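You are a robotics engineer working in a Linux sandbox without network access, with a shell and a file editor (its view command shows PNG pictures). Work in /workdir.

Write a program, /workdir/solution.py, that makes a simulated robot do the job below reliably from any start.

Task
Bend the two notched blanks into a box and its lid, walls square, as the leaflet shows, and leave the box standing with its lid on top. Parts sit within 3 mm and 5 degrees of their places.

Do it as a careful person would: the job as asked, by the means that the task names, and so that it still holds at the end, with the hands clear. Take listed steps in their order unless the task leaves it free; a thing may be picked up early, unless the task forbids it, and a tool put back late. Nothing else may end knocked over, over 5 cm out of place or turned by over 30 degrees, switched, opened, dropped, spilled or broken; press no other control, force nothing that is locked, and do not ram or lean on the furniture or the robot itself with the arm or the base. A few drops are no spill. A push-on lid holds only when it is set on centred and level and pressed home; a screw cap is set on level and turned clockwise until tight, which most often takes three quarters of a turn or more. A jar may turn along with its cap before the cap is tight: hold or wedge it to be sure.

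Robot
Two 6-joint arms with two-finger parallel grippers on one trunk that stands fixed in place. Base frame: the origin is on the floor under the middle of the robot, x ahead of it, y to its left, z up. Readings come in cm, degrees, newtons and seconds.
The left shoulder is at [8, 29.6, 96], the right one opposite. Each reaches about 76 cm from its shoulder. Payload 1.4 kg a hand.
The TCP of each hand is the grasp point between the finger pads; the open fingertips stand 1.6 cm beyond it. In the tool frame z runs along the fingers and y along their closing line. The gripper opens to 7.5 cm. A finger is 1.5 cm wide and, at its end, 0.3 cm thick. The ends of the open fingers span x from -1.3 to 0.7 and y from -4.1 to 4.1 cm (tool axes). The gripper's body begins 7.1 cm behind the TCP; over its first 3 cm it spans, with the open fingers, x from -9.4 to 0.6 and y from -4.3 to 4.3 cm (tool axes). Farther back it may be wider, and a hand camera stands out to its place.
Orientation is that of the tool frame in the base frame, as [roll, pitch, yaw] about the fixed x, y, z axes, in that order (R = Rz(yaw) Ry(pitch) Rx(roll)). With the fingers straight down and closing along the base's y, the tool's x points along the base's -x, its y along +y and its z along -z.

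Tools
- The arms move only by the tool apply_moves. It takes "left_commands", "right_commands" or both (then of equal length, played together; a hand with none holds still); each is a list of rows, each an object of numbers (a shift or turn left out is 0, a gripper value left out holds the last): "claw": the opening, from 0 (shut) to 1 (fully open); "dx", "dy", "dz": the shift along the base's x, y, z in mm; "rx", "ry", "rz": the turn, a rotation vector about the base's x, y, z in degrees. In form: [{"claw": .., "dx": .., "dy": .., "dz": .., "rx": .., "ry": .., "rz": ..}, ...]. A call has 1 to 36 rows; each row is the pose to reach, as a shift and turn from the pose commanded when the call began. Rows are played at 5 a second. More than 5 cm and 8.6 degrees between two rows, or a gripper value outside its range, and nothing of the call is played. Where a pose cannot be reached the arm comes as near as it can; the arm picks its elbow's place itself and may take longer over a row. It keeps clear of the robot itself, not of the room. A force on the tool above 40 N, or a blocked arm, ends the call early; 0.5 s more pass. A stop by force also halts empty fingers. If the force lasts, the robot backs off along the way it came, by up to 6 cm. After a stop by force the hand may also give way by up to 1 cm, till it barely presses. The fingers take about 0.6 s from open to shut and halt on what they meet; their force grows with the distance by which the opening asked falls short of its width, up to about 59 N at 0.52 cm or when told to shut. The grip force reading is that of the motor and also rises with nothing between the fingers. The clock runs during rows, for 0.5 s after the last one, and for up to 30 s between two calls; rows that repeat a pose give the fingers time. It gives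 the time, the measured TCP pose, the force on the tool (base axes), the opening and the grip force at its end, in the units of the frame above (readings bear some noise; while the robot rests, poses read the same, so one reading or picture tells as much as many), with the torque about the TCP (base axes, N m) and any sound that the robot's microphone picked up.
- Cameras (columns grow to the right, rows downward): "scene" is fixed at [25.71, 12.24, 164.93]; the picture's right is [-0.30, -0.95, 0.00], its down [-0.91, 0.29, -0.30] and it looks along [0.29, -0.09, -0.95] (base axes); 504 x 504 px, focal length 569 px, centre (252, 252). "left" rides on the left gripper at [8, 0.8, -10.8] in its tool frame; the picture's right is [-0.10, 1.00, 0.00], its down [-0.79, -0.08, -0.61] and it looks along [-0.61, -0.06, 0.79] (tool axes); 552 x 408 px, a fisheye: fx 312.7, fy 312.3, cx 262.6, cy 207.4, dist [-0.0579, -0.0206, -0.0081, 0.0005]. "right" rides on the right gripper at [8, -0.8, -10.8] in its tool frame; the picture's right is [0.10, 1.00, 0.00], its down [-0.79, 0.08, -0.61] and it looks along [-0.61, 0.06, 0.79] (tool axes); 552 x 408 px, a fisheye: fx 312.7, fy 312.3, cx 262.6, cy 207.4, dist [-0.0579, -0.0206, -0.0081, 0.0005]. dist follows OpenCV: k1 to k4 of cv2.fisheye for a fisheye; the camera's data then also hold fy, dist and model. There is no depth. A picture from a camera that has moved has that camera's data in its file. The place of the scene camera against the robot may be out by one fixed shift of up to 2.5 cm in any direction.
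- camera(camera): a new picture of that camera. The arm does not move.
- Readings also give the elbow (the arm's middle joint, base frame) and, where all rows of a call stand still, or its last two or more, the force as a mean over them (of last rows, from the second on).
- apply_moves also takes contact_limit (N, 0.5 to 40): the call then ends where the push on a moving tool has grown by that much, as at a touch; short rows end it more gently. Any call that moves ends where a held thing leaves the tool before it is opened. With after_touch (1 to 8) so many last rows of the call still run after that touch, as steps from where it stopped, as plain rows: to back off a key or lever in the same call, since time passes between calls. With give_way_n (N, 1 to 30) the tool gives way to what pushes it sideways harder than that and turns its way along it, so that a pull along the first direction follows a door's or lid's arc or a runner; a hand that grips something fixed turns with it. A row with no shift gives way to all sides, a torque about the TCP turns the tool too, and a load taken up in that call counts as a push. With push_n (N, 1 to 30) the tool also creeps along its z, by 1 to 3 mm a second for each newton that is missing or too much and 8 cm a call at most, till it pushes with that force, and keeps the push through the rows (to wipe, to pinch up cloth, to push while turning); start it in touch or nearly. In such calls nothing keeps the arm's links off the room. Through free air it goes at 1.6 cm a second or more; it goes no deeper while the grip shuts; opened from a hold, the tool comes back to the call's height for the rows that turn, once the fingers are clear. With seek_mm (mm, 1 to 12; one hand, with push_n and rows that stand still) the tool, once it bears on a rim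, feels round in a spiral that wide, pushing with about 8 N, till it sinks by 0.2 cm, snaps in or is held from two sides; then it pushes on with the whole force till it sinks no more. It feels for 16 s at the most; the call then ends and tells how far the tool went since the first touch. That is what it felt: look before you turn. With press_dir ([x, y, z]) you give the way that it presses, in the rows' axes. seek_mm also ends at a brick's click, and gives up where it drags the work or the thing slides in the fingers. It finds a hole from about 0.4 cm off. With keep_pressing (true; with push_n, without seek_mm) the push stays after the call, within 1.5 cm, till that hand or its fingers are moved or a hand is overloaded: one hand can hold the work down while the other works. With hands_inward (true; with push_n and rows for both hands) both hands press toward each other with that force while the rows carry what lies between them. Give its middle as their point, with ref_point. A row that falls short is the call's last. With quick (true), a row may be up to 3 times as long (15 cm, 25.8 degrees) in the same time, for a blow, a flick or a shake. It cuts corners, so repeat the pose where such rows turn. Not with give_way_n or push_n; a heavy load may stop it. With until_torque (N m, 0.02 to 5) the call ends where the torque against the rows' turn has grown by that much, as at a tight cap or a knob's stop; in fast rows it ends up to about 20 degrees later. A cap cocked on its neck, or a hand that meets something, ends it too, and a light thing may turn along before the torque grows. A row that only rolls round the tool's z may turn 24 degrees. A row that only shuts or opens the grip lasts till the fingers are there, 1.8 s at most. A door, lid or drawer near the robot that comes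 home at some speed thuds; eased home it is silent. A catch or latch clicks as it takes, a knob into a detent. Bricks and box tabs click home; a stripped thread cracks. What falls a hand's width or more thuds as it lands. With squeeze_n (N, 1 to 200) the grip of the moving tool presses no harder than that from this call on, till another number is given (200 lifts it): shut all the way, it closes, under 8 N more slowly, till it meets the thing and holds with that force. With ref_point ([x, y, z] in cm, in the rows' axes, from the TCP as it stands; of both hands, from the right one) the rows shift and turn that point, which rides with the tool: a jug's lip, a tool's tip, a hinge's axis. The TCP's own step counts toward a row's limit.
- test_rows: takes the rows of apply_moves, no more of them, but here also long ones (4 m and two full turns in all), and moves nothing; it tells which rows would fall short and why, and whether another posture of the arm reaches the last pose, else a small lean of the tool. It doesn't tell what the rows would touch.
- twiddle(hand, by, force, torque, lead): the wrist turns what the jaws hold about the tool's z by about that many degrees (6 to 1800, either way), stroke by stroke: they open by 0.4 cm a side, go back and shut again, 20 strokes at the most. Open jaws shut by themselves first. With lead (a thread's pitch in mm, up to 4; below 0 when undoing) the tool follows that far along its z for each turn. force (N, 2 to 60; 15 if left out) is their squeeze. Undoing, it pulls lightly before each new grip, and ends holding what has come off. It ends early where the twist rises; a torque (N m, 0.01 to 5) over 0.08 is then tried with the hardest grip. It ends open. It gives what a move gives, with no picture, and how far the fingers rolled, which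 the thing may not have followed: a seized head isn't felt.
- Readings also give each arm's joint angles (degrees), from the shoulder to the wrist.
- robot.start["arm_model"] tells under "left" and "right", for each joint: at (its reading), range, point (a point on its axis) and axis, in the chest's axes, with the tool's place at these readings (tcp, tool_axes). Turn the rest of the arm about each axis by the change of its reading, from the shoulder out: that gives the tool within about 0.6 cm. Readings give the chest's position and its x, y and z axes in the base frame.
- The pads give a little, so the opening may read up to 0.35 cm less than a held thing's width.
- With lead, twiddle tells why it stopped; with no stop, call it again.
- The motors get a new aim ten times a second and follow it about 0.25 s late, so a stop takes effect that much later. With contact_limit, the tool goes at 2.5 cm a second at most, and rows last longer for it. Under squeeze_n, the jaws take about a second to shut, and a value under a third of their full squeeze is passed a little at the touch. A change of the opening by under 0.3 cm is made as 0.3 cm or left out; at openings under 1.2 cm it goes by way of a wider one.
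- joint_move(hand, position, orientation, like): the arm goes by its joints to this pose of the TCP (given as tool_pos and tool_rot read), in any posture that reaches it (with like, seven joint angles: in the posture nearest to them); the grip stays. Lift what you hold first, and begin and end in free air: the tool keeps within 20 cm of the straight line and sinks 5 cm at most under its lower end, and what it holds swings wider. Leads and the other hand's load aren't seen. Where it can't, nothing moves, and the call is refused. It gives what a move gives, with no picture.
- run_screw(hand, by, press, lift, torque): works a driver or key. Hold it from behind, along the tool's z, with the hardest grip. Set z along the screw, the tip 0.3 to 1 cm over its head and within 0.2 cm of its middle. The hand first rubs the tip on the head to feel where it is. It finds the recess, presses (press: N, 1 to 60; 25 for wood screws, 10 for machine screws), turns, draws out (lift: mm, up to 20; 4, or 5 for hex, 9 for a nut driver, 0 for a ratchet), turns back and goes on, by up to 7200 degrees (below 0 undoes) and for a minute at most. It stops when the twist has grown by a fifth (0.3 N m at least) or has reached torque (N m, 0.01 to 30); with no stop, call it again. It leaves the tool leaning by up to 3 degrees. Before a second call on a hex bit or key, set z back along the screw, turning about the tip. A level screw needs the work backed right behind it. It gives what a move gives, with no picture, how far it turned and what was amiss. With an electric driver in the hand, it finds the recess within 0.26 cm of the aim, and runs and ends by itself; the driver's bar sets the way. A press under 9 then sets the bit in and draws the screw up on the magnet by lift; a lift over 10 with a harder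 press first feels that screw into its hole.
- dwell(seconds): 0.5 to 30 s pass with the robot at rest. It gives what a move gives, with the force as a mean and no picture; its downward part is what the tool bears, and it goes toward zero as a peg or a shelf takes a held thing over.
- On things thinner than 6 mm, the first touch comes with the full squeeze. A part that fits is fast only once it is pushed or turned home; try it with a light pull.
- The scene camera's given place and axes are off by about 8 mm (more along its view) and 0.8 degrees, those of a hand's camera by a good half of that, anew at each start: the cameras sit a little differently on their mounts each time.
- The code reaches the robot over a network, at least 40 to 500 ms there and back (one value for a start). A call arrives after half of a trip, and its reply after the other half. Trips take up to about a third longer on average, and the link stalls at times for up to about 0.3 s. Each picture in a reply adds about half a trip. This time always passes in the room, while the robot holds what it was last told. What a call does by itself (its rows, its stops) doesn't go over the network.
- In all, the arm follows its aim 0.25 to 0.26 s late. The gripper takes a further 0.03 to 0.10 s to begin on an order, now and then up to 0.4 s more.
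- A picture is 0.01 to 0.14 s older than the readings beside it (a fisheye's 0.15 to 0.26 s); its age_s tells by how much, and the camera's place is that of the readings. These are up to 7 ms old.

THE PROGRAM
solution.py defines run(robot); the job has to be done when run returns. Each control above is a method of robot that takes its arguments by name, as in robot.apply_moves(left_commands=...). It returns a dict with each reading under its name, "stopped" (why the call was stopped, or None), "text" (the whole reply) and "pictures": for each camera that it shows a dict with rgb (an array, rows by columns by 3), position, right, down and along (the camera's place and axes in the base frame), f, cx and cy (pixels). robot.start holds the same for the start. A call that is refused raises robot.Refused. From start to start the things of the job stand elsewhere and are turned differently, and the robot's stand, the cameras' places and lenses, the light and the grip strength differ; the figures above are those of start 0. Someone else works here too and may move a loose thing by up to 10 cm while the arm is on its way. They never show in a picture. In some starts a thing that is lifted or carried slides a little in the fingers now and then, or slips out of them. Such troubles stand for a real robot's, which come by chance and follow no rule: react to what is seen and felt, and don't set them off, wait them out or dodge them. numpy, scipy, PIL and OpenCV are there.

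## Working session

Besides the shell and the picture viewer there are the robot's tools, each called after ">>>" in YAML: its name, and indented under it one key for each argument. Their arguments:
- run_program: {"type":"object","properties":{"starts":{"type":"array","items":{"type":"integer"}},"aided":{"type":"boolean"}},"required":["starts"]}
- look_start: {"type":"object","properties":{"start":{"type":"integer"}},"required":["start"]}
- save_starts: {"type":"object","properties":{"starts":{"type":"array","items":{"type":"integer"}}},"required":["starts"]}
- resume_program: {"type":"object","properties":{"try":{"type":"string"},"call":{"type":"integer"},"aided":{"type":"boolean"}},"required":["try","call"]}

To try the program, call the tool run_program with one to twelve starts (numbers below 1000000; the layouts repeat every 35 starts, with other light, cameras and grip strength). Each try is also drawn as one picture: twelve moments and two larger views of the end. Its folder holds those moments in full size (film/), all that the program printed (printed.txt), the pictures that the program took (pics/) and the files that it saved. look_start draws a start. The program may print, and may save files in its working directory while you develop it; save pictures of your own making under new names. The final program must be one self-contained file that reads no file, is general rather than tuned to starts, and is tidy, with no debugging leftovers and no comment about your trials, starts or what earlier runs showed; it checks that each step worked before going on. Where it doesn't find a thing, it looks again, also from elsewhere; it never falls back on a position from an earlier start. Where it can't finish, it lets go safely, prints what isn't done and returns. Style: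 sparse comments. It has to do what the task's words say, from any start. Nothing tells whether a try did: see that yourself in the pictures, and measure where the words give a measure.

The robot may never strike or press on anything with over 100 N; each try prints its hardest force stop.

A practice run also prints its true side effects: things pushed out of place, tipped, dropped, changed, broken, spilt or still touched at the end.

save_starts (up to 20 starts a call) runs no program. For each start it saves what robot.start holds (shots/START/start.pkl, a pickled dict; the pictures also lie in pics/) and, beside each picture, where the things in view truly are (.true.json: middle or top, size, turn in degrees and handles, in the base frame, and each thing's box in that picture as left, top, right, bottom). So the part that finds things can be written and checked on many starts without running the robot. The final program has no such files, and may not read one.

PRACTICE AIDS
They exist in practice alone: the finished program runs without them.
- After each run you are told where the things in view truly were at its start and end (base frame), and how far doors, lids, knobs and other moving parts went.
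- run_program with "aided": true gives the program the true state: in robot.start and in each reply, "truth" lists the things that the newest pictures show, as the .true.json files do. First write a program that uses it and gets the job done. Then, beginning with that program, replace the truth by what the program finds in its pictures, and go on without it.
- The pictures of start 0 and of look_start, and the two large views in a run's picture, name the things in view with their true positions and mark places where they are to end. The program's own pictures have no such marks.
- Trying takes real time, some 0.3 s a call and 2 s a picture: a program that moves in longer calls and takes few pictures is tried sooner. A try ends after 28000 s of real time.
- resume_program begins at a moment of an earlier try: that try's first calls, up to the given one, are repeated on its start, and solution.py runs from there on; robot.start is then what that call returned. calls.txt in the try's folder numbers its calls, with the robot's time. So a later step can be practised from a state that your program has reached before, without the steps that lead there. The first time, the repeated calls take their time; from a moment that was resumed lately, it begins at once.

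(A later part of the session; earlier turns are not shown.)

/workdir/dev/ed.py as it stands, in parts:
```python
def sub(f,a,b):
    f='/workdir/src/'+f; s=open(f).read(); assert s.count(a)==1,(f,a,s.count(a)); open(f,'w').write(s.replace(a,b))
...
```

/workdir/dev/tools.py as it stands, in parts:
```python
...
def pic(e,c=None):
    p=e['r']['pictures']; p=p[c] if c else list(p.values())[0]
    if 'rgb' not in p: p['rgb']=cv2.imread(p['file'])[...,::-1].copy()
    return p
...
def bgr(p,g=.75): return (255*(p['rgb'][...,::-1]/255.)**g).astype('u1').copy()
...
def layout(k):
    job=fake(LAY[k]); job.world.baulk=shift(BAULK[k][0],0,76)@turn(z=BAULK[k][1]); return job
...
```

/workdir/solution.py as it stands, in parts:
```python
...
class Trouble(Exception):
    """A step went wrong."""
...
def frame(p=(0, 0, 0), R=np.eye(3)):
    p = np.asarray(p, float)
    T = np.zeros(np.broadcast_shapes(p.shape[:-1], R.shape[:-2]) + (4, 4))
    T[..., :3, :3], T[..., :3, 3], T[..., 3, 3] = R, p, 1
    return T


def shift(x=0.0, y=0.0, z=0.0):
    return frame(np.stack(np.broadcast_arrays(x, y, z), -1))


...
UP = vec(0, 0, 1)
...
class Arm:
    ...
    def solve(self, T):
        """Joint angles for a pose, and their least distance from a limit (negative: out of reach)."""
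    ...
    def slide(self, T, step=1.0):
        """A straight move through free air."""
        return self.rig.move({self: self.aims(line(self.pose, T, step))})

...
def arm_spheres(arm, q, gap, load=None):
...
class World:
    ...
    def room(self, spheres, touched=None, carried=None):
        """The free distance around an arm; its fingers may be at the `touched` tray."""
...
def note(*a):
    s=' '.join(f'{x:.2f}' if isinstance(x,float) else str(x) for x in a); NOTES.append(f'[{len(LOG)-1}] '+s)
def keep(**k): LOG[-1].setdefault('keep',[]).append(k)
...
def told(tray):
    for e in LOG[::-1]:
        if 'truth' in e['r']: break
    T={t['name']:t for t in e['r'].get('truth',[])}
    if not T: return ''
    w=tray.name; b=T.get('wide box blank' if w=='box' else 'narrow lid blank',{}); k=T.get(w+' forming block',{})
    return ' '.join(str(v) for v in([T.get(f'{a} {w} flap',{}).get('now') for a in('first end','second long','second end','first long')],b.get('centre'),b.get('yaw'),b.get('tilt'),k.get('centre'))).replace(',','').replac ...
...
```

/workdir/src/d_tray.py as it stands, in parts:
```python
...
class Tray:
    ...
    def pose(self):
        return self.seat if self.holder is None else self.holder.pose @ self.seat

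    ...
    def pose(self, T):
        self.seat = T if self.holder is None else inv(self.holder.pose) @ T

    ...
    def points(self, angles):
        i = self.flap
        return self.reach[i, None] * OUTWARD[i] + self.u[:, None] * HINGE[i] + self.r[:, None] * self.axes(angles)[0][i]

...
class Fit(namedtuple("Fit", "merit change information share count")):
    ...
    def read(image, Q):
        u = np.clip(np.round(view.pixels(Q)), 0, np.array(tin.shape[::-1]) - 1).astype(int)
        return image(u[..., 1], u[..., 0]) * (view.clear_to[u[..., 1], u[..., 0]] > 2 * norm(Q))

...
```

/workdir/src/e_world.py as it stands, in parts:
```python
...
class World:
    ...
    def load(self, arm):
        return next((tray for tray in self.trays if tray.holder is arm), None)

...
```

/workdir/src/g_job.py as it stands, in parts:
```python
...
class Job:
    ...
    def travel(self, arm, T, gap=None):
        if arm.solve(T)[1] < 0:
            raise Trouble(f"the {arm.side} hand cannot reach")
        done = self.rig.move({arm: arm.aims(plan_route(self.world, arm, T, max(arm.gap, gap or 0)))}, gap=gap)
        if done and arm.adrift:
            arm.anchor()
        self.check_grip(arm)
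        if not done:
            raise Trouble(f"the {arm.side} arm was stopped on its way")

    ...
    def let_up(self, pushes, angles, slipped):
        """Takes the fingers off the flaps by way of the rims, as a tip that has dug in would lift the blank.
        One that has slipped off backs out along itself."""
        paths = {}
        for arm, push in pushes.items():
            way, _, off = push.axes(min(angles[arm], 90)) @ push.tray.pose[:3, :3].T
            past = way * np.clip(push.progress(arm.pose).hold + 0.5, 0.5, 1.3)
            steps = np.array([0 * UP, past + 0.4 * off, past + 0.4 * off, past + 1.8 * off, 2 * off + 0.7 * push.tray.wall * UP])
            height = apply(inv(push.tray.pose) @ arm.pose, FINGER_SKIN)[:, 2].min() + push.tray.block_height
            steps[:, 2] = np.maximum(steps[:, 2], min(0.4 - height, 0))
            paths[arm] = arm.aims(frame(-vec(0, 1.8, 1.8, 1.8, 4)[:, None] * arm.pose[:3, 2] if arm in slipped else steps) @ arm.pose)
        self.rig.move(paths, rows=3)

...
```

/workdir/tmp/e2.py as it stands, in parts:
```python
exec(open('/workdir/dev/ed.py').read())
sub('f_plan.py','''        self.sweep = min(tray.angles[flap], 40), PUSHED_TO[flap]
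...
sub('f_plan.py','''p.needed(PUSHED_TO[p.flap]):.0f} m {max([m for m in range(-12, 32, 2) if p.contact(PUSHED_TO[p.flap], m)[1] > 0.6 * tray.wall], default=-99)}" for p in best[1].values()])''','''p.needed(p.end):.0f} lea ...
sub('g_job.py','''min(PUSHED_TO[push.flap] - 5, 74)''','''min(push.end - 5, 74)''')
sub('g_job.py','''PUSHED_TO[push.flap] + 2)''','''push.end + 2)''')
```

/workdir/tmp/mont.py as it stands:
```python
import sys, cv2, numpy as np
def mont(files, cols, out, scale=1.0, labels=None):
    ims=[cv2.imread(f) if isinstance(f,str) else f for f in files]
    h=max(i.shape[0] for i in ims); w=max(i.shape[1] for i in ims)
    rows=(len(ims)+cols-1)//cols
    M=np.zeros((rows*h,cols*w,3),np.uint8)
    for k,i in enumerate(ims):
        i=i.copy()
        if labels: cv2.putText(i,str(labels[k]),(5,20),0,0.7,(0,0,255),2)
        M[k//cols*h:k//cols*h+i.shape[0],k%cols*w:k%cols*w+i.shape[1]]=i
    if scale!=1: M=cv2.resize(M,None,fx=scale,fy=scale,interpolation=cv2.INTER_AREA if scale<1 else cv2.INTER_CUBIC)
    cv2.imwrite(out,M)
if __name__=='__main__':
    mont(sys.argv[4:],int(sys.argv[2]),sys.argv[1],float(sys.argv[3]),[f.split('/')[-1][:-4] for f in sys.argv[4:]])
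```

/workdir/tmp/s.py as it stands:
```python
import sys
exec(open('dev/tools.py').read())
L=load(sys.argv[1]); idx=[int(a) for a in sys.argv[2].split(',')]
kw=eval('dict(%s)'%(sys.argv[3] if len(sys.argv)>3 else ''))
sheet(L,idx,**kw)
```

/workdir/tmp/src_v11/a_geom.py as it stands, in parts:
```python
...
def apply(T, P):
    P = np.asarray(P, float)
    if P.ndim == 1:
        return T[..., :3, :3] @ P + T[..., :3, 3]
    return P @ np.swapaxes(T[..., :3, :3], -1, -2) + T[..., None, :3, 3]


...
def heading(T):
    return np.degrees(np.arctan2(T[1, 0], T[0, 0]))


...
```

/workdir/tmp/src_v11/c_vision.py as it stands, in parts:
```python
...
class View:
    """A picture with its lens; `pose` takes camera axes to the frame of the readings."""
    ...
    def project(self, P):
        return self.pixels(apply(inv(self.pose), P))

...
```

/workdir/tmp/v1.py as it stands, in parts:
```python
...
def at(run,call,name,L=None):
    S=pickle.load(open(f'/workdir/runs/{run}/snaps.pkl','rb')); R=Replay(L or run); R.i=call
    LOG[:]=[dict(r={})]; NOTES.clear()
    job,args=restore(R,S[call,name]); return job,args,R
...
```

View /workdir/runs/079_start13/film.png

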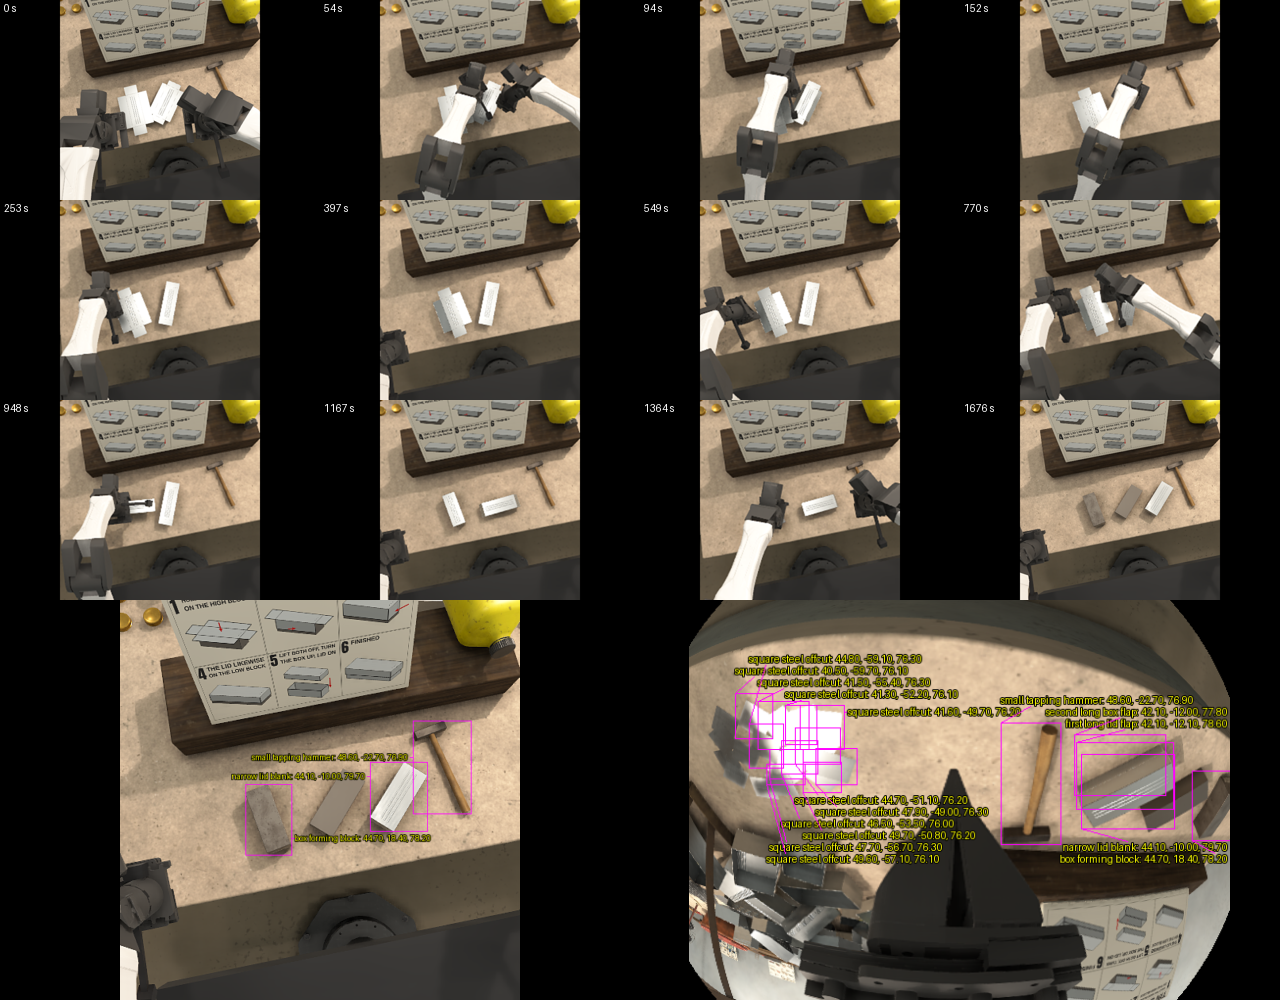

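```bash
cd /workdir && python3 - <<'E'
exec(open('/workdir/tmp/v1.py').read().split("if __name__")[0])
L=load('079_start13'); last=None
for i,e in enumerate(L[:135]):
    T={t['name']:t for t in e['r'].get('truth',[])}
    k=[n for n in T if 'box blank' in n]
    if k:
        t=T[k[0]]; s=(t.get('middle'),t.get('turn', t.get('turned')))
        if s!=last: print(i,s, e['r'].get('left_tool_pos'), e['r'].get('left_tool_rot'))
        last=s
print(list(pickle.load(open('runs/079_start13/snaps.pkl','rb')))[:14])
for i in range(82,122): print(i,L[i].get('name',''),L[i]['r'].get('left_tool_pos'),L[i]['r'].get('left_finger_gap'),L[i]['r'].get('left_force'))
E
```

```text
84 (None, None) [44.48, 4.41, 84.73] [-178.6, 7.8, 144.6]
[(0, 'work'), (6, 'survey'), (14, 'form'), (14, 'fold'), (24, 'stroke'), (50, 'fold'), (56, 'stroke'), (82, 'squeeze'), (102, 'slew'), (121, 'form'), (121, 'fold'), (135, 'work'), (135, 'survey'), (143, 'form')]
82 apply_moves [48.94, 9.56, 80.63] 0.0 [0.3, 0.2, -0.7]
83 apply_moves [48.98, 9.54, 80.73] 0.0 [3.2, -1.1, -2.2]
84 apply_moves [44.48, 4.41, 84.73] 7.49 [-1.8, 1.5, 0.0]
85 camera None None None
86 apply_moves [44.71, 4.48, 82.83] 7.49 [-1.7, 0.5, 0.2]
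87 apply_moves [44.87, 4.35, 82.29] 7.49 [-2.7, 1.2, -1.2]
88 apply_moves [45.02, 4.25, 82.54] 7.49 [-2.4, 2.0, -0.6]
89 apply_moves [44.78, 4.54, 82.25] 7.49 [2.2, -2.0, -0.5]
90 apply_moves [44.78, 4.34, 80.5] 7.49 [-0.8, 0.4, 0.4]
91 apply_moves [44.91, 4.46, 80.3] 7.49 [-0.5, -0.1, 1.2]
92 apply_moves [44.84, 4.44, 79.91] 7.49 [-2.7, 1.4, 0.4]
93 apply_moves [44.81, 4.47, 79.69] 7.49 [0.6, 0.3, 1.0]
94 apply_moves [44.88, 4.49, 79.48] 7.49 [0.1, 0.6, 0.0]
95 apply_moves [44.88, 4.46, 79.29] 7.49 [-0.5, -0.4, 1.1]
96 apply_moves [44.9, 4.5, 79.14] 7.49 [0.4, -0.5, 3.9]
97 apply_moves [44.87, 4.51, 79.04] 7.49 [1.5, -0.5, 5.8]
98 apply_moves [44.85, 4.55, 78.85] 7.52 [-0.5, 0.2, 15.8]
99 apply_moves [44.93, 4.61, 78.64] 5.89 [-2.0, 1.5, 14.1]
100 apply_moves [45.05, 4.55, 78.98] 7.49 [-1.0, 0.7, 0.3]
101 apply_moves [44.99, 4.64, 82.73] 7.49 [1.1, -1.1, -0.6]
102 camera None None None
103 apply_moves [45.04, 4.44, 81.83] 7.49 [-2.7, 2.5, 0.1]
104 camera None None None
105 apply_moves [45.07, 4.47, 81.18] 7.49 [-0.3, 0.3, 0.4]
106 apply_moves [45.17, 4.31, 80.89] 7.49 [-0.8, 0.0, 0.9]
107 apply_moves [45.01, 4.28, 80.81] 7.49 [1.1, -1.4, 0.1]
108 apply_moves [45.18, 4.18, 81.13] 7.49 [-2.5, 2.4, 0.0]
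109 apply_moves [45.03, 4.27, 79.03] 7.49 [-0.2, 0.9, 2.0]
110 apply_moves [45.04, 4.28, 78.7] 7.49 [-0.9, -0.4, 1.0]
111 apply_moves [45.03, 4.28, 78.67] 5.92 [0.3, 1.3, 1.4]
112 apply_moves [44.24, 3.22, 78.72] 5.92 [7.4, 2.2, 0.7]
113 apply_moves [44.46, 3.75, 78.67] 5.92 [0.2, -1.8, 0.0]
114 apply_moves [44.46, 3.48, 78.66] 5.92 [3.6, -1.6, 2.3]
115 apply_moves [44.36, 3.32, 78.77] 5.92 [-1.0, -0.9, 0.1]
116 apply_moves [44.42, 3.19, 78.83] 5.89 [-2.0, 0.6, -0.4]
117 apply_moves [44.41, 3.2, 78.68] 5.89 [2.2, -2.2, 3.3]
118 apply_moves [44.42, 3.24, 78.7] 5.89 [3.4, -2.9, 2.4]
119 apply_moves [44.38, 3.22, 78.69] 7.49 [1.7, -0.7, -0.4]
120 apply_moves [44.37, 3.12, 82.32] 7.49 [-1.3, 1.8, -0.3]
121 camera None None None
```

```bash
cd /workdir && python3 - <<'E'
exec(open('/workdir/tmp/v1.py').read().split("if __name__")[0])
L=load('079_start13'); last=None
for i,e in enumerate(L[:135]):
    T={t['name']:t for t in e['r'].get('truth',[])}
    for n in T:
        if 'box blank' in n:
            t=T[n]
            if last is None: print(t)
            s=[np.round(v,1).tolist() for k,v in t.items() if k in('middle_cm','middle','top','turn_deg','turn','center')]
            if s!=last: print(i,s)
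            last=s
E
grep -n "bear\|squeezed" runs/079_start13/notes.txt | head -4 | cut -c1-200; awk -F'[][]' '$2>=14 && $2<=82 && $0 !~ /see/' runs/079_start13/notes.txt | cut -c1-150 | tail -22; cat tmp/g3.py | head -12
```

```text
{'name': 'wide box blank', 'centre': [43.5, 19.3, 80.4], 'size': [14.0, 5.4, 0.1], 'yaw': 11.0, 'tilt': 180, 'foot_top_z': [80.4, 80.5]}
84 []
74:[97]   bear True 1.65 -1.56 [65.72 59.08] [ 0.96 -0.88  6.44] [0.0 66.2 0.0 60.4] [45.2 4.3 79.0] -36.0 180 [45.2 4.4 77.5]
75:[98]   bear+ [-0.42 -0.17 16.24] [0.0 66.2 0.0 60.4] [45.2 4.3 79.0] -36.0 180 [45.2 4.4 77.5]
76:[99]   squeezed 589 51.80 [-2.13  0.93 15.04] [0.0 88.7 0.0 89.7] [45.2 4.3 79.0] -36.0 180 [45.2 4.4 77.5]
480:[581]   bear True 2.14 -2.06 [63.51 62.3 ] [0.62 0.02 5.18] [-0.0 64.0 0.0 63.0] [44.4 17.7 80.4] 4.0 180 [44.2 17.7 78.2]
[43]     l at 21.64 r 1.79 hold 0.68 [0.1 0. ] F [-2. -1. 25.] | [ 0. 23.  0. 21.]
[43]     r at 18.97 r 1.79 hold 0.68 [-0.1  0.1] F [-2. -1. 28.] | 
[46]     l at 37.13 r 1.79 hold 0.71 [ 0.1 -0.1] F [-6.  2. 26.] | [ 0. 37.  0. 38.]
[46]     r at 38.21 r 1.51 hold 0.72 [-0.1  0.1] F [-6. -1. 29.] | 
[49]     l at 39.06 r 1.81 hold 0.67 [ 0.1 -0. ] F [-0. -0. 23.] | [-0. 40.  0. 39.]
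[49]     r at 38.48 r 1.78 hold 0.69 [-0.1  0.1] F [ 1. -1. 26.] | 
[50]   bent True  [-0. 39.  0. 38.] [-0.05  0.  ] [ 0.   -0.05]
[50] plan lid [6.7 5.3 3.1] 1 [8.6, -9.3, 44.0, 0.4, 1.8, 0.0] N 29/29 lead [12, 17] 3 [-21.3, -7.8, 2.2, 1.0, 1.9, 0.0] N 27/27 lead [13, 14]
[66]     l at 39.14 r 1.72 hold 0.64 [0.  0.1] F [ 1. -2. 21.] | [-0. 43.  0. 36.]
[66]     r at 36.72 r 1.83 hold 0.63 [-0.  -0.1] F [ 3.  0. 18.] | 
[69]     l at 42.06 r 1.72 hold 0.64 [0.  0.1] F [-0. -1. 26.] | [-0. 45.  0. 36.]
[69]     r at 38.86 r 1.83 hold 0.62 [-0.  -0.1] F [ 0. -1. 24.] | 
[72]     l at 46.56 r 1.71 hold 0.67 [0.  0.1] F [-1. -1. 27.] | [-0. 48.  0. 41.]
[72]     r at 44.05 r 1.84 hold 0.63 [ 0.  -0.1] F [-1. -1. 26.] | 
[75]     l at 51.35 r 1.70 hold 0.69 [0.  0.2] F [-2. -0. 26.] | [-0. 52. -0. 50.]
[75]     r at 53.39 r 1.84 hold 0.66 [-0.  -0.1] F [-3. -1. 24.] | 
[78]     l at 60.49 r 1.87 hold 0.75 [0.2 0.3] F [-3.  0. 25.] | [-0. 61. -0. 65.]
[78]     r at 71.06 r 1.91 hold 0.80 [ 0.1 -0.1] F [-6. -2. 23.] | 
[81]     l at 64.82 r 1.85 hold 0.78 [0.2 0.3] F [-1.  2. 22.] | [-0. 65. -0. 66.]
[81]     r at 69.96 r 1.81 hold 0.70 [-0.  -0.1] F [ 2. -0. 18.] | 
[82]   bent True  [-0. 65. -0. 70.] [-0.1  -0.45] [0.   0.01]
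[82]   cheapest reach the lid 0.10
exec(open('/workdir/dev/tools.py').read())
# when did the lid blank / blocks first move
for run in sys.argv[1:]:
    L=load(run); last={}; n=0
    for i,e in enumerate(L):
        for t in e['r'].get('truth',[]):
            if t['name'] in('narrow lid blank','lid forming block'):
                c=np.array(t['centre']); p=last.get(t['name'])
                if p is None or norm(c-p[0])>.25 or abs(t['yaw']-p[1])>2:
                    if n<12: print(run,i,t['name'][:8],c,t['yaw'],t.get('tilt'))
                    n+=1; last[t['name']]=c,t['yaw']
    print([k for k in pickle.load(open(f'/workdir/runs/{run}/snaps.pkl','rb'))][:18])
```

```bash
cd /workdir && python3 - <<'E'
exec(open('/workdir/tmp/v1.py').read().split("if __name__")[0])
L=load('079_start13')
for i in range(14,84):
    r=L[i]['r']
    if L[i]['name']!='camera': print(i,r.get('left_tool_pos'),r.get('left_tool_rot'),r.get('left_force'),[ (t['name'][:14],t['centre'],t.get('yaw')) for t in r.get('truth',[]) if 'box' in t['name'] and ('long' in t['name'] or 'blank' in t['name'])][:1]) if i<36 or i>48 and i<64 else 0
print([i for i in range(14,86) if L[i]['name']=='camera'])
E
python3 tmp/s.py 079_start13 13,23,33,45,55,65,80,85 "k=1,cols=4" 2>&1 | tail -2
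```

```text
15 [30.06, 35.56, 95.04] [-178.5, 11.5, -177.8] [2.0, 0.4, 1.3] []
16 [30.05, 35.55, 95.04] [-178.5, 11.5, -177.8] [1.6, 0.3, 0.1] []
17 [50.95, 5.71, 82.81] [-161.2, 22.3, -154.7] [-2.2, 1.2, 1.0] []
18 [50.98, 5.7, 82.81] [-161.2, 22.3, -154.7] [-1.5, 0.2, 0.2] []
21 [51.34, 5.85, 82.28] [-160.3, 23.0, -153.7] [-0.6, -0.4, 0.7] []
22 [51.33, 5.86, 82.27] [-160.3, 23.0, -153.7] [-0.3, -0.1, 0.8] []
25 [51.32, 5.96, 81.35] [-160.3, 23.0, -153.6] [-0.5, -0.3, 0.6] []
26 [51.43, 5.96, 81.16] [-160.5, 23.5, -153.5] [-1.1, 0.7, 1.1] []
27 [51.62, 5.88, 81.29] [-160.6, 23.8, -153.4] [-2.2, 0.8, 1.0] []
28 [51.56, 5.86, 81.19] [-160.7, 23.7, -153.4] [-0.7, 0.8, 0.2] []
29 [51.56, 5.87, 81.19] [-160.7, 23.7, -153.4] [-1.6, 0.2, -0.2] []
30 [51.56, 5.87, 81.18] [-160.7, 23.7, -153.4] [-0.4, 0.7, -0.5] []
31 [51.54, 5.83, 80.75] [-160.6, 23.8, -153.3] [-1.4, 0.5, 1.7] []
32 [50.89, 6.13, 80.0] [-162.0, 22.8, -154.1] [2.6, -0.7, 19.6] []
35 [50.76, 6.31, 79.4] [-159.3, 16.2, -153.5] [2.2, 2.8, 24.6] []
50 [52.32, 7.05, 82.02] [-146.3, -3.2, -151.8] [2.4, 0.4, -0.7] []
51 [30.42, 35.57, 95.38] [-178.3, 12.1, -177.9] [1.4, 0.3, 0.6] []
52 [30.4, 35.57, 95.37] [-178.3, 12.0, -177.9] [0.8, -0.4, 0.3] []
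53 [48.16, 8.48, 82.59] [-168.7, 1.3, -170.2] [-1.8, 0.6, 1.1] []
54 [48.16, 8.48, 82.56] [-168.7, 1.3, -170.2] [-1.5, 0.6, 0.6] []
57 [48.47, 8.5, 79.55] [-167.8, 0.5, -169.8] [-1.5, 0.6, -0.6] []
58 [48.5, 8.52, 79.87] [-167.2, 0.4, -169.6] [-1.7, 0.1, -1.2] []
59 [48.51, 8.52, 79.88] [-167.2, 0.4, -169.6] [-0.2, -1.4, -0.7] []
60 [48.52, 8.52, 79.89] [-167.2, 0.4, -169.6] [-0.5, 0.3, 0.6] []
61 [48.53, 8.52, 79.9] [-167.2, 0.5, -169.6] [-0.8, -0.3, -0.6] []
62 [48.53, 8.52, 79.9] [-167.2, 0.5, -169.6] [-0.6, 0.5, -0.7] []
63 [48.26, 8.29, 79.52] [-167.2, 0.5, -169.9] [3.9, -0.7, 3.5] []
[14, 19, 20, 23, 24, 33, 34, 36, 37, 39, 40, 42, 43, 45, 46, 48, 49, 55, 56, 65, 66, 68, 69, 71, 72, 74, 75, 77, 78, 80, 81, 85]
```

View /workdir/tmp/m.png

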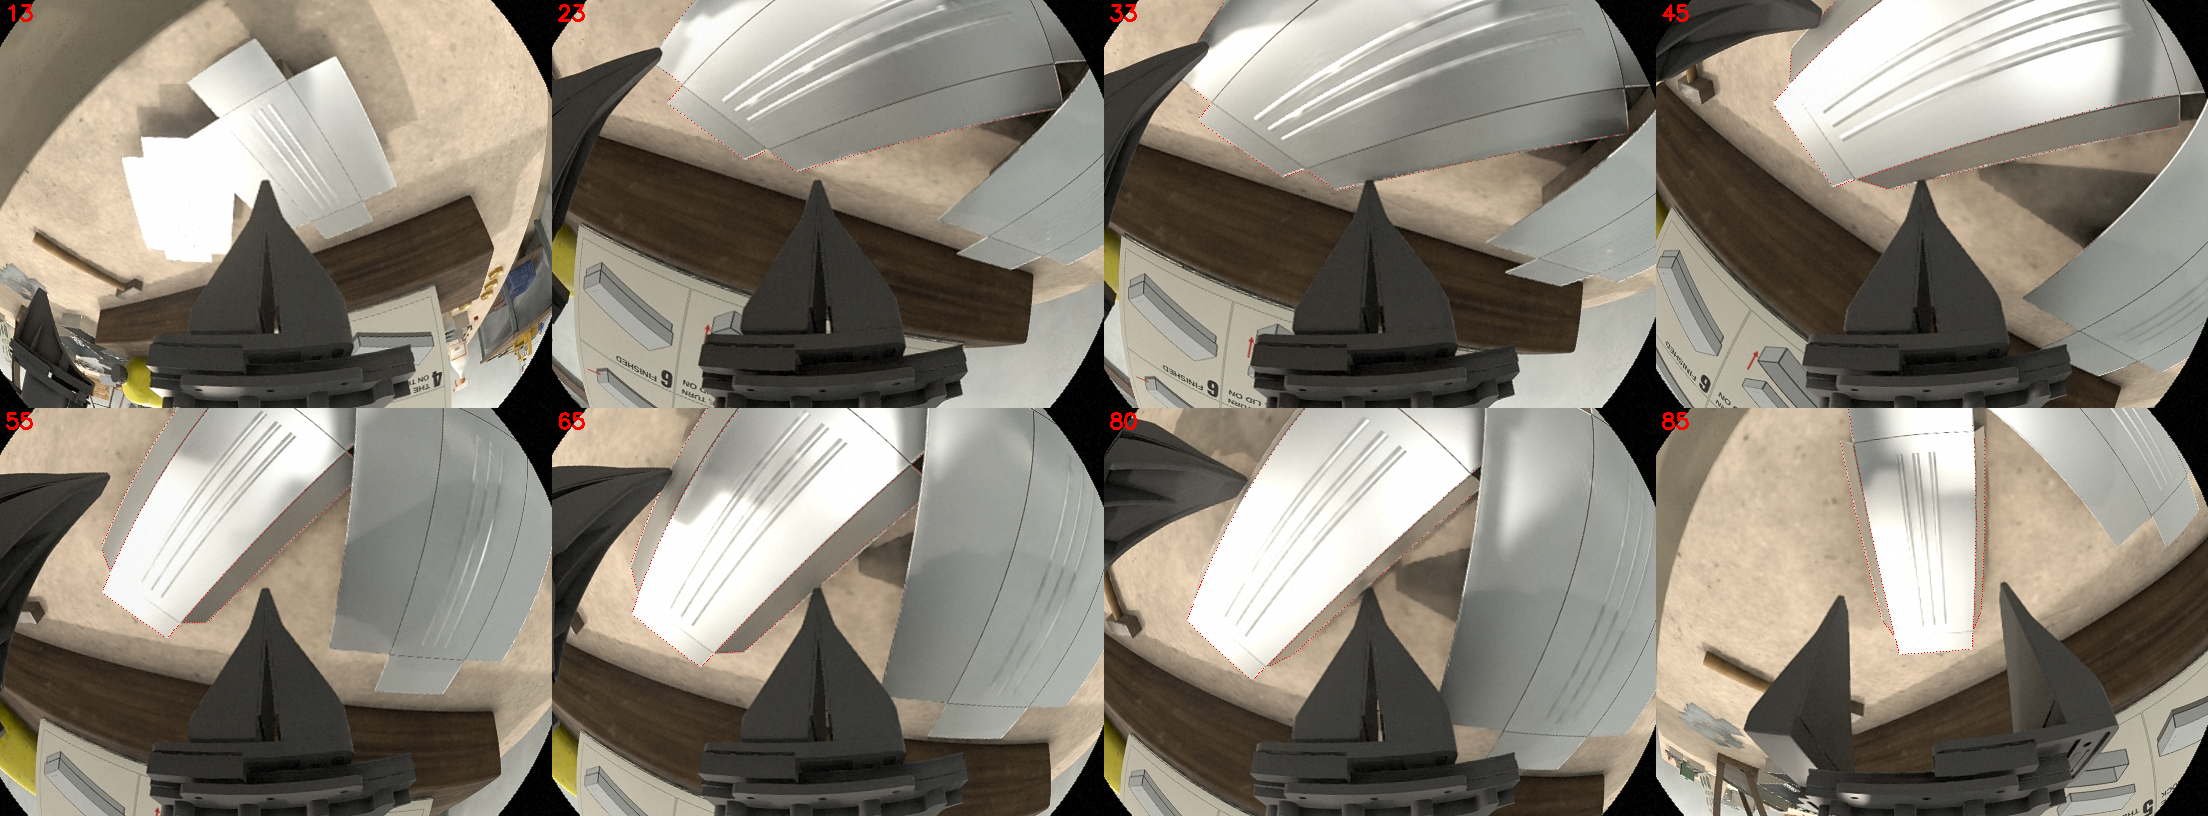

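```bash
cd /workdir && python3 - <<'E'
exec(open('/workdir/tmp/v1.py').read().split("if __name__")[0])
job=layout(13); print(job.box.pose[:3,3],heading(job.box.pose), job.lid.pose[:3,3],heading(job.lid.pose))
L=load('079_start13')
for i,e in enumerate(L[:135]):
    s=[(t['name'][:14],t['centre'],t.get('yaw')) for t in e['r'].get('truth',[]) if 'box' in t['name'] and ('blank' in t['name'] or 'block' in t['name'])]
    if s and i<90: print(i,s)
E
sed -n 3,13p runs/079_start13/notes.txt | cut -c1-140
```

```text
[43.6 16.8 80.4] 2.999999999942652 [44.7  3.5 79. ] -36.99999999993585
84 [('wide box blank', [43.5, 19.3, 80.4], 11.0), ('box forming bl', [44.2, 17.7, 78.2], 3.0)]
85 [('wide box blank', [43.5, 19.3, 80.4], 11.0), ('box forming bl', [44.2, 17.7, 78.2], 3.0)]
86 [('wide box blank', [43.5, 19.3, 80.4], 11.0), ('box forming bl', [44.2, 17.7, 78.2], 3.0)]
87 [('wide box blank', [43.5, 19.3, 80.4], 11.0), ('box forming bl', [44.2, 17.7, 78.2], 3.0)]
88 [('wide box blank', [43.5, 19.3, 80.4], 11.0), ('box forming bl', [44.2, 17.7, 78.2], 3.0)]
89 [('wide box blank', [43.5, 19.3, 80.4], 11.0), ('box forming bl', [44.2, 17.7, 78.2], 3.0)]
[10]   choose [175.   0.   0.]
[10]   see l box 91 209 chi 1 [-1.3, 1.2, -1.6, 0.2, -0.0, 0.0] [0, 0, 0, 0]
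[10]   see r box 99 206 chi 8 [-1.3, -2.8, 3.6, -2.4, 0.2, -0.4] [0, 0, 0, 0]
[10]   choose [223.   0.   0.]
[10]   see r lid 99 226 chi 1 [-0.1, 0.5, 1.0, -0.2, -0.3, 0.2] [0, 0, 0, 0]
[10]   see l lid 100 190 chi 1 [0.2, 0.1, 0.1, 0.0, -0.1, 0.0] [0, 0, 0, 0]
[14]   see l box 90 222 chi 0 [-0.0, -0.0, 0.0, -0.0, -0.1, 0.0] [0, 0, 0, 0]
[14]   see r box 100 278 chi 3 [-0.1, -0.1, -0.1, -0.1, 0.3, 0.0] [0, 0, 0, 0]
[14]   see r lid 100 158 chi 1 [0.1, -0.0, 0.1, 0.0, -0.0, -0.0] [0, 0, 0, 0]
[14]   see l lid 100 161 chi 1 [0.0, -0.1, -0.1, -0.0, -0.0, -0.0] [0, 0, 0, 0]
[14] baulk [0.74 0.79 0.7  0.68] 63.50 0.00
```

```bash
cd /workdir && cat tmp/s.py | head -30; sed -n 1,30p dev/devlog.py | cut -c1-200
```

```text
import sys
exec(open('dev/tools.py').read())
L=load(sys.argv[1]); idx=[int(a) for a in sys.argv[2].split(',')]
kw=eval('dict(%s)'%(sys.argv[3] if len(sys.argv)>3 else ''))
sheet(L,idx,**kw)


# ---- development only
import pickle, traceback
np.set_printoptions(precision=2, suppress=True, linewidth=170)
LOG=[]; NOTES=[]
def note(*a):
    s=' '.join(f'{x:.2f}' if isinstance(x,float) else str(x) for x in a); NOTES.append(f'[{len(LOG)-1}] '+s)
def keep(**k): LOG[-1].setdefault('keep',[]).append(k)
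def _strip(r): return {k:({c:{a:b for a,b in p.items() if a!='rgb'} for c,p in v.items()} if k=='pictures' else v) for k,v in r.items()}
class Proxy:
    def __init__(s,r): s._r=r; s.start=r.start; s.Refused=r.Refused; LOG.append(dict(name='start',kw={},r=_strip(r.start)))
    def __getattr__(s,n):
        def f(**kw):
            if len(LOG)>globals().get('CAP',1100): raise RuntimeError('cap')
            r=getattr(s._r,n)(**kw); LOG.append(dict(name=n,kw=kw,r=_strip(r)))
            if r.get('stopped'): note('STOPPED',r['stopped'][:150])
            for k in r:
                if 'out of reach' in k or 'sound' in k or 'hear' in k: note('!!',k,r[k])
            return r
        return f
def truth(name):
    for t in LOG[-1]['r'].get('truth',[]):
        if t['name']==name: return t
def flaps(w):
    return [ (truth(f'{a} {w} flap') or {}).get('now') for a in('first long','second long','first end','second end')]
def devrun(robot,f):
    try: f(Proxy(robot))
    except Exception: NOTES.append(traceback.format_exc()); print(traceback.format_exc()[-150:])
    pickle.dump(LOG,open('log.pkl','wb')); open('notes.txt','w').write('\n'.join(NOTES)+'\n')
```

```bash
cd /workdir && grep -n -A16 "def sheet" dev/tools.py | cut -c1-220; grep -n -A8 "^def load\|class Replay" dev/tools.py | cut -c1-200
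```

```text
37:def sheet(run,idx,cols=3,k=1,crop=None,scale=1,out='/workdir/tmp/m.png'):
38-    L=load(run) if isinstance(run,str) else run; ims=[]
39-    for i in idx:
40-        p=pic(L[i]); v=View(p); im=cv2.resize(bgr(p),None,fx=k,fy=k,interpolation=cv2.INTER_CUBIC)
41-        for K in L[i].get('keep',[]):
42-            v.pose=K['cam']; h=cv2.imdecode(K['hidden'],0); v.clear_to=h if h.max()>1 else 255-255*h; t=BOX() if K['name']=='box' else LID()
43-            draw(im,v,t,nudge(K['T'],K['x']),K['angles']+K['x'][6:],K['others'],k=k)
44-        if crop: im=im[crop[0]*k:crop[1]*k,crop[2]*k:crop[3]*k]
45-        ims.append(im)
46-    mont(ims,cols,out,scale,[str(i) for i in idx])
47-class Done(BaseException): pass
48-class Replay:
49-    """Feeds a logged run's replies back; raises Done after call `upto`."""
50-    class Refused(Exception): pass
51-    def __init__(s,run,upto=10**9):
52-        s.L=load(run) if isinstance(run,str) else run; s.i=0; s.upto=upto; s.start=s.L[0]['r']
53-    def __getattr__(s,n):
8:def load(run):
9-    d=glob.glob(f'/workdir/runs/{run}')[-1]
10-    L=pickle.load(open(d+'/log.pkl','rb')); st={}; files=sorted(glob.glob(d+'/pics/*.png'),key=lambda f:int(f.split('/')[-1].split('_')[0])); k=0; byc={}
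11-    for f in files: byc.setdefault(f.split('_')[-1][:-4],[]).append(f)
12-    for e in L:
13-        st={**st,**e['r']}; e['state']=st
14-        for c,p in e['r'].get('pictures',{}).items(): p['file']=byc[c].pop(0)
15-    return L
16-def pic(e,c=None):
--
48:class Replay:
49-    """Feeds a logged run's replies back; raises Done after call `upto`."""
50-    class Refused(Exception): pass
51-    def __init__(s,run,upto=10**9):
52-        s.L=load(run) if isinstance(run,str) else run; s.i=0; s.upto=upto; s.start=s.L[0]['r']
53-    def __getattr__(s,n):
54-        def f(**kw):
55-            s.i+=1
56-            if s.i>s.upto or s.i>=len(s.L): raise Done
```

```bash
cd /workdir && python3 - <<'E'
exec(open('/workdir/tmp/v1.py').read().split("if __name__")[0])
L=load('079_start13'); job,_,R=at('079_start13',14,'form',L); b=job.box; ims=[]
idx=[23,48,55,65,80,85]
for i in idx:
    p=pic(L[i]); v=View(p); im=bgr(p).copy(); v.pose=L[i]['keep'][0]['cam']
    for u in v.project(apply(b.pose,b.points(b.angles))): cv2.circle(im,tuple(np.round(u).astype(int).tolist()),1,(0,0,255),-1)
    ims.append(im)
mont(ims,3,'/workdir/tmp/m.png',0.8,[str(i) for i in idx])
for i in (81,82,83,84):
    kw=L[i]['kw']
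    if 'left_commands' in kw: print(i,[[round(r[k]) for k in('dx','dy','dz','rx','ry','rz')]+[r.get('claw')] for r in kw['left_commands']][::2])
E
```

```text
82 [[16, 14, -6, 4, -5, -1, None], [48, 41, -17, 11, -14, -2, None], [52, 46, -22, 11, -14, -2, None], [53, 48, -24, 11, -14, -2, None], [53, 48, -24, 11, -14, -2, None], [58, 55, -22, 11, -14, -2, None], [60, 57, -12, 11, -14, -2, None], [59, 55, 7, 11, -14, -2, None], [59, 55, 7, 11, -14, -2, None]]
84 [[-5, 3, 15, 1, 0, 0, 1.0], [-14, 8, 48, 1, 0, 0, 1.0], [-23, -5, 48, 3, -4, -10, 1.0], [-31, -17, 49, 5, -7, -20, 1.0], [-38, -29, 51, 7, -11, -30, 1.0], [-44, -41, 54, 10, -14, -40, 1.0], [-45, -48, 46, 11, -16, -44, 1.0], [-42, -50, 36, 11, -16, -44, 1.0]]
```

View /workdir/tmp/m.png

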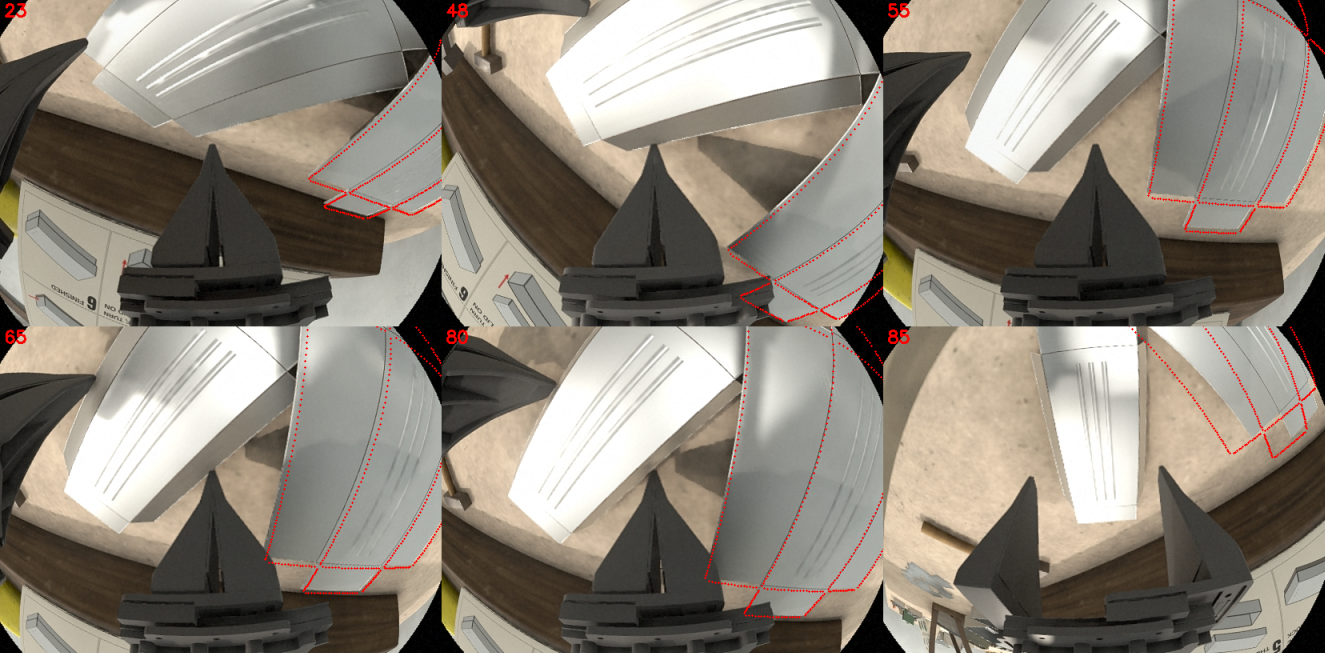

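```bash
cd /workdir && python3 - <<'E'
exec(open('/workdir/dev/ed.py').read())
sub('g_job.py','''            raise Trouble(f"the {arm.side} hand cannot reach")
''','''            raise Trouble(f"the {arm.side} hand cannot reach")
        if (gap or 0) > arm.gap + 1 and self.world.room(arm_spheres(arm, arm.joints, gap)) < 1:  # no room to open the jaws here
            arm.slide(shift(z=3.5) @ arm.pose)
''')
sub('g_job.py','''            steps = np.array([0 * UP, past + 0.4 * off, past + 0.4 * off, past + 1.8 * off, 2 * off + 0.7 * push.tray.wall * UP])
''','''            beside = frame(np.outer((1.8, 1.3, 0.8), off) + past) @ arm.pose
            far = 0.8 + 0.5 * (self.world.room(arm_spheres(arm, arm.solve(beside)[0], 0), push.tray)[:2] > 0.3).sum()
            steps = np.array([0 * UP, past + 0.4 * off, past + 0.4 * off, past + far * off, (far + 0.2) * off + 0.7 * push.tray.wall * UP])
''')
sub('g_job.py','''            beside = frame(np.outer((1.8, 1.3, 0.8), off) + past) @ arm.pose
            far = 0.8 + 0.5 * (self.world.room(arm_spheres(arm, arm.solve(beside)[0], 0), push.tray)[:2] > 0.3).sum()
''','''            beside = frame(np.outer((1.3, 1.8), off) + past * (1, 1, 0)) @ arm.pose
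            far = 0.8 + 0.5 * (self.world.room(arm_spheres(arm, arm.solve(beside)[0], 0), push.tray) > 0.3).sum()
''')
E
cat > dev/tidy.sh <<'E'
#!/bin/bash
cd /workdir
cat src/*.py | grep -v '# dev$' > solution.py
python3 -m py_compile solution.py && ! grep -n "note(\|told(\|keep(\|truth" solution.py
E
chmod +x dev/tidy.sh; dev/tidy.sh; wc solution.py; head -30 solution.py; python3 -m pyflakes solution.py 2>&1 | head; grep -n "open(\|import " solution.py; awk 'length>150' solution.py | wc -l
```

```text
  2212  14655 114221 solution.py
"""Folds two tin blanks over their blocks, turns the box up and puts the lid on it."""
import re
from collections import namedtuple
from contextlib import suppress

import cv2
import numpy as np
from scipy.ndimage import map_coordinates
from scipy.spatial.distance import cdist
from scipy.spatial.transform import Rotation

# Lengths are in cm, angles in degrees, poses are 4 x 4 matrices. Most helpers also take stacks of them.


class Trouble(Exception):
    """A step went wrong."""


def vec(*v):
    return np.array(v, float)


def norm(v):
    return np.linalg.norm(v, axis=-1)


def unit(v):
    return v / (norm(v)[..., None] + 1e-12)


python3.13: No module named pyflakes
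2:import re
3:from collections import namedtuple
4:from contextlib import suppress
6:import cv2
7:import numpy as np
8:from scipy.ndimage import map_coordinates
9:from scipy.spatial.distance import cdist
10:from scipy.spatial.transform import Rotation
3
```

>>> run_program:
  starts: [20]

```text
start 20: the program ran to its end; ended at 1115 s after 623 calls; force stops 0; side effects: none; picture: runs/080_start20/film.png
truly, at the start (base frame, cm): 
truly, at the end (base frame, cm): narrow lid blank middle [40.7, 2.7, 79.7], turned 133.0 degrees; square steel offcut middle [41.6, -54.7, 76.2], turned 174.0 degrees; square steel offcut middle [41.3, -57.2, 76.1], turned 104.0 degrees; box forming block middle [43.7, 12.3, 78.2], turned -26.0 degrees; square steel offcut middle [44.7, -56.1, 76.2], turned 148.0 degrees; square steel offcut middle [47.9, -54.0, 76.3], turned 160.0 degrees; first end lid flap middle [35.7, 7.9, 78.6], turned to 90.2 degrees (shut 0.0, open 90.0); second end box flap middle [35.9, 7.6, 77.8], turned to 90.9 degrees (shut 0.0, open 90.0); square steel offcut middle [41.5, -60.4, 76.3], turned 118.0 degrees; square steel offcut middle [46.5, -58.5, 76.0], turned 111.0 degrees; square steel offcut middle [49.7, -55.8, 76.2], turned 137.0 degrees; lid forming block middle [45.9, -11.8, 77.5], turned 28.0 degrees; small tapping hammer middle [48.6, -27.7, 76.9], turned -170.0 degrees; square steel offcut middle [40.5, -64.7, 76.1], turned 143.0 degrees; first long lid flap middle [42.8, 4.7, 78.6], turned to 91.0 degrees (shut 0.0, open 90.0); square steel offcut middle [47.7, -61.7, 76.3], turned 178.0 degrees
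truly, parts that move: second long lid flap turns from 0 (shut) to 90 (open) degrees: 0 at the start, 0 to 90.4 on the way, 90.4 at the end; first long lid flap turns from 0 (shut) to 90 (open) degrees: 0 at the start, 0 to 91 on the way, 91 at the end; second end lid flap turns from 0 (shut) to 90 (open) degrees: 0 at the start, 0 to 88.7 on the way, 88.7 at the end; first end lid flap turns from 0 (shut) to 90 (open) degrees: 0 at the start, 0 to 90.2 on the way, 90.2 at the end; first long box flap turns from 0 (shut) to 90 (open) degrees: 90.1 at the start, 90 to 90.8 on the way, 90.8 at the end; first end box flap turns from 0 (shut) to 90 (open) degrees: 90.4 at the start, 90.3 to 90.4 on the way, 90.3 at the end; second long box flap turns from 0 (shut) to 90 (open) degrees: 91.6 at the start, 91.4 to 91.9 on the way, 91.9 at the end; second end box flap turns from 0 (shut) to 90 (open) degrees: 90.9 at the start, 90.8 to 90.9 on the way, 90.9 at the end
Done: the box stands with its lid on.
```

```bash
cd /workdir && ls runs | tail -2 && cat runs/080_start20/printed.txt | tail -3; cp solution.py tmp/tidy_v1.py
```

```text
079_start13
080_start20
Done: the box stands with its lid on.
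```

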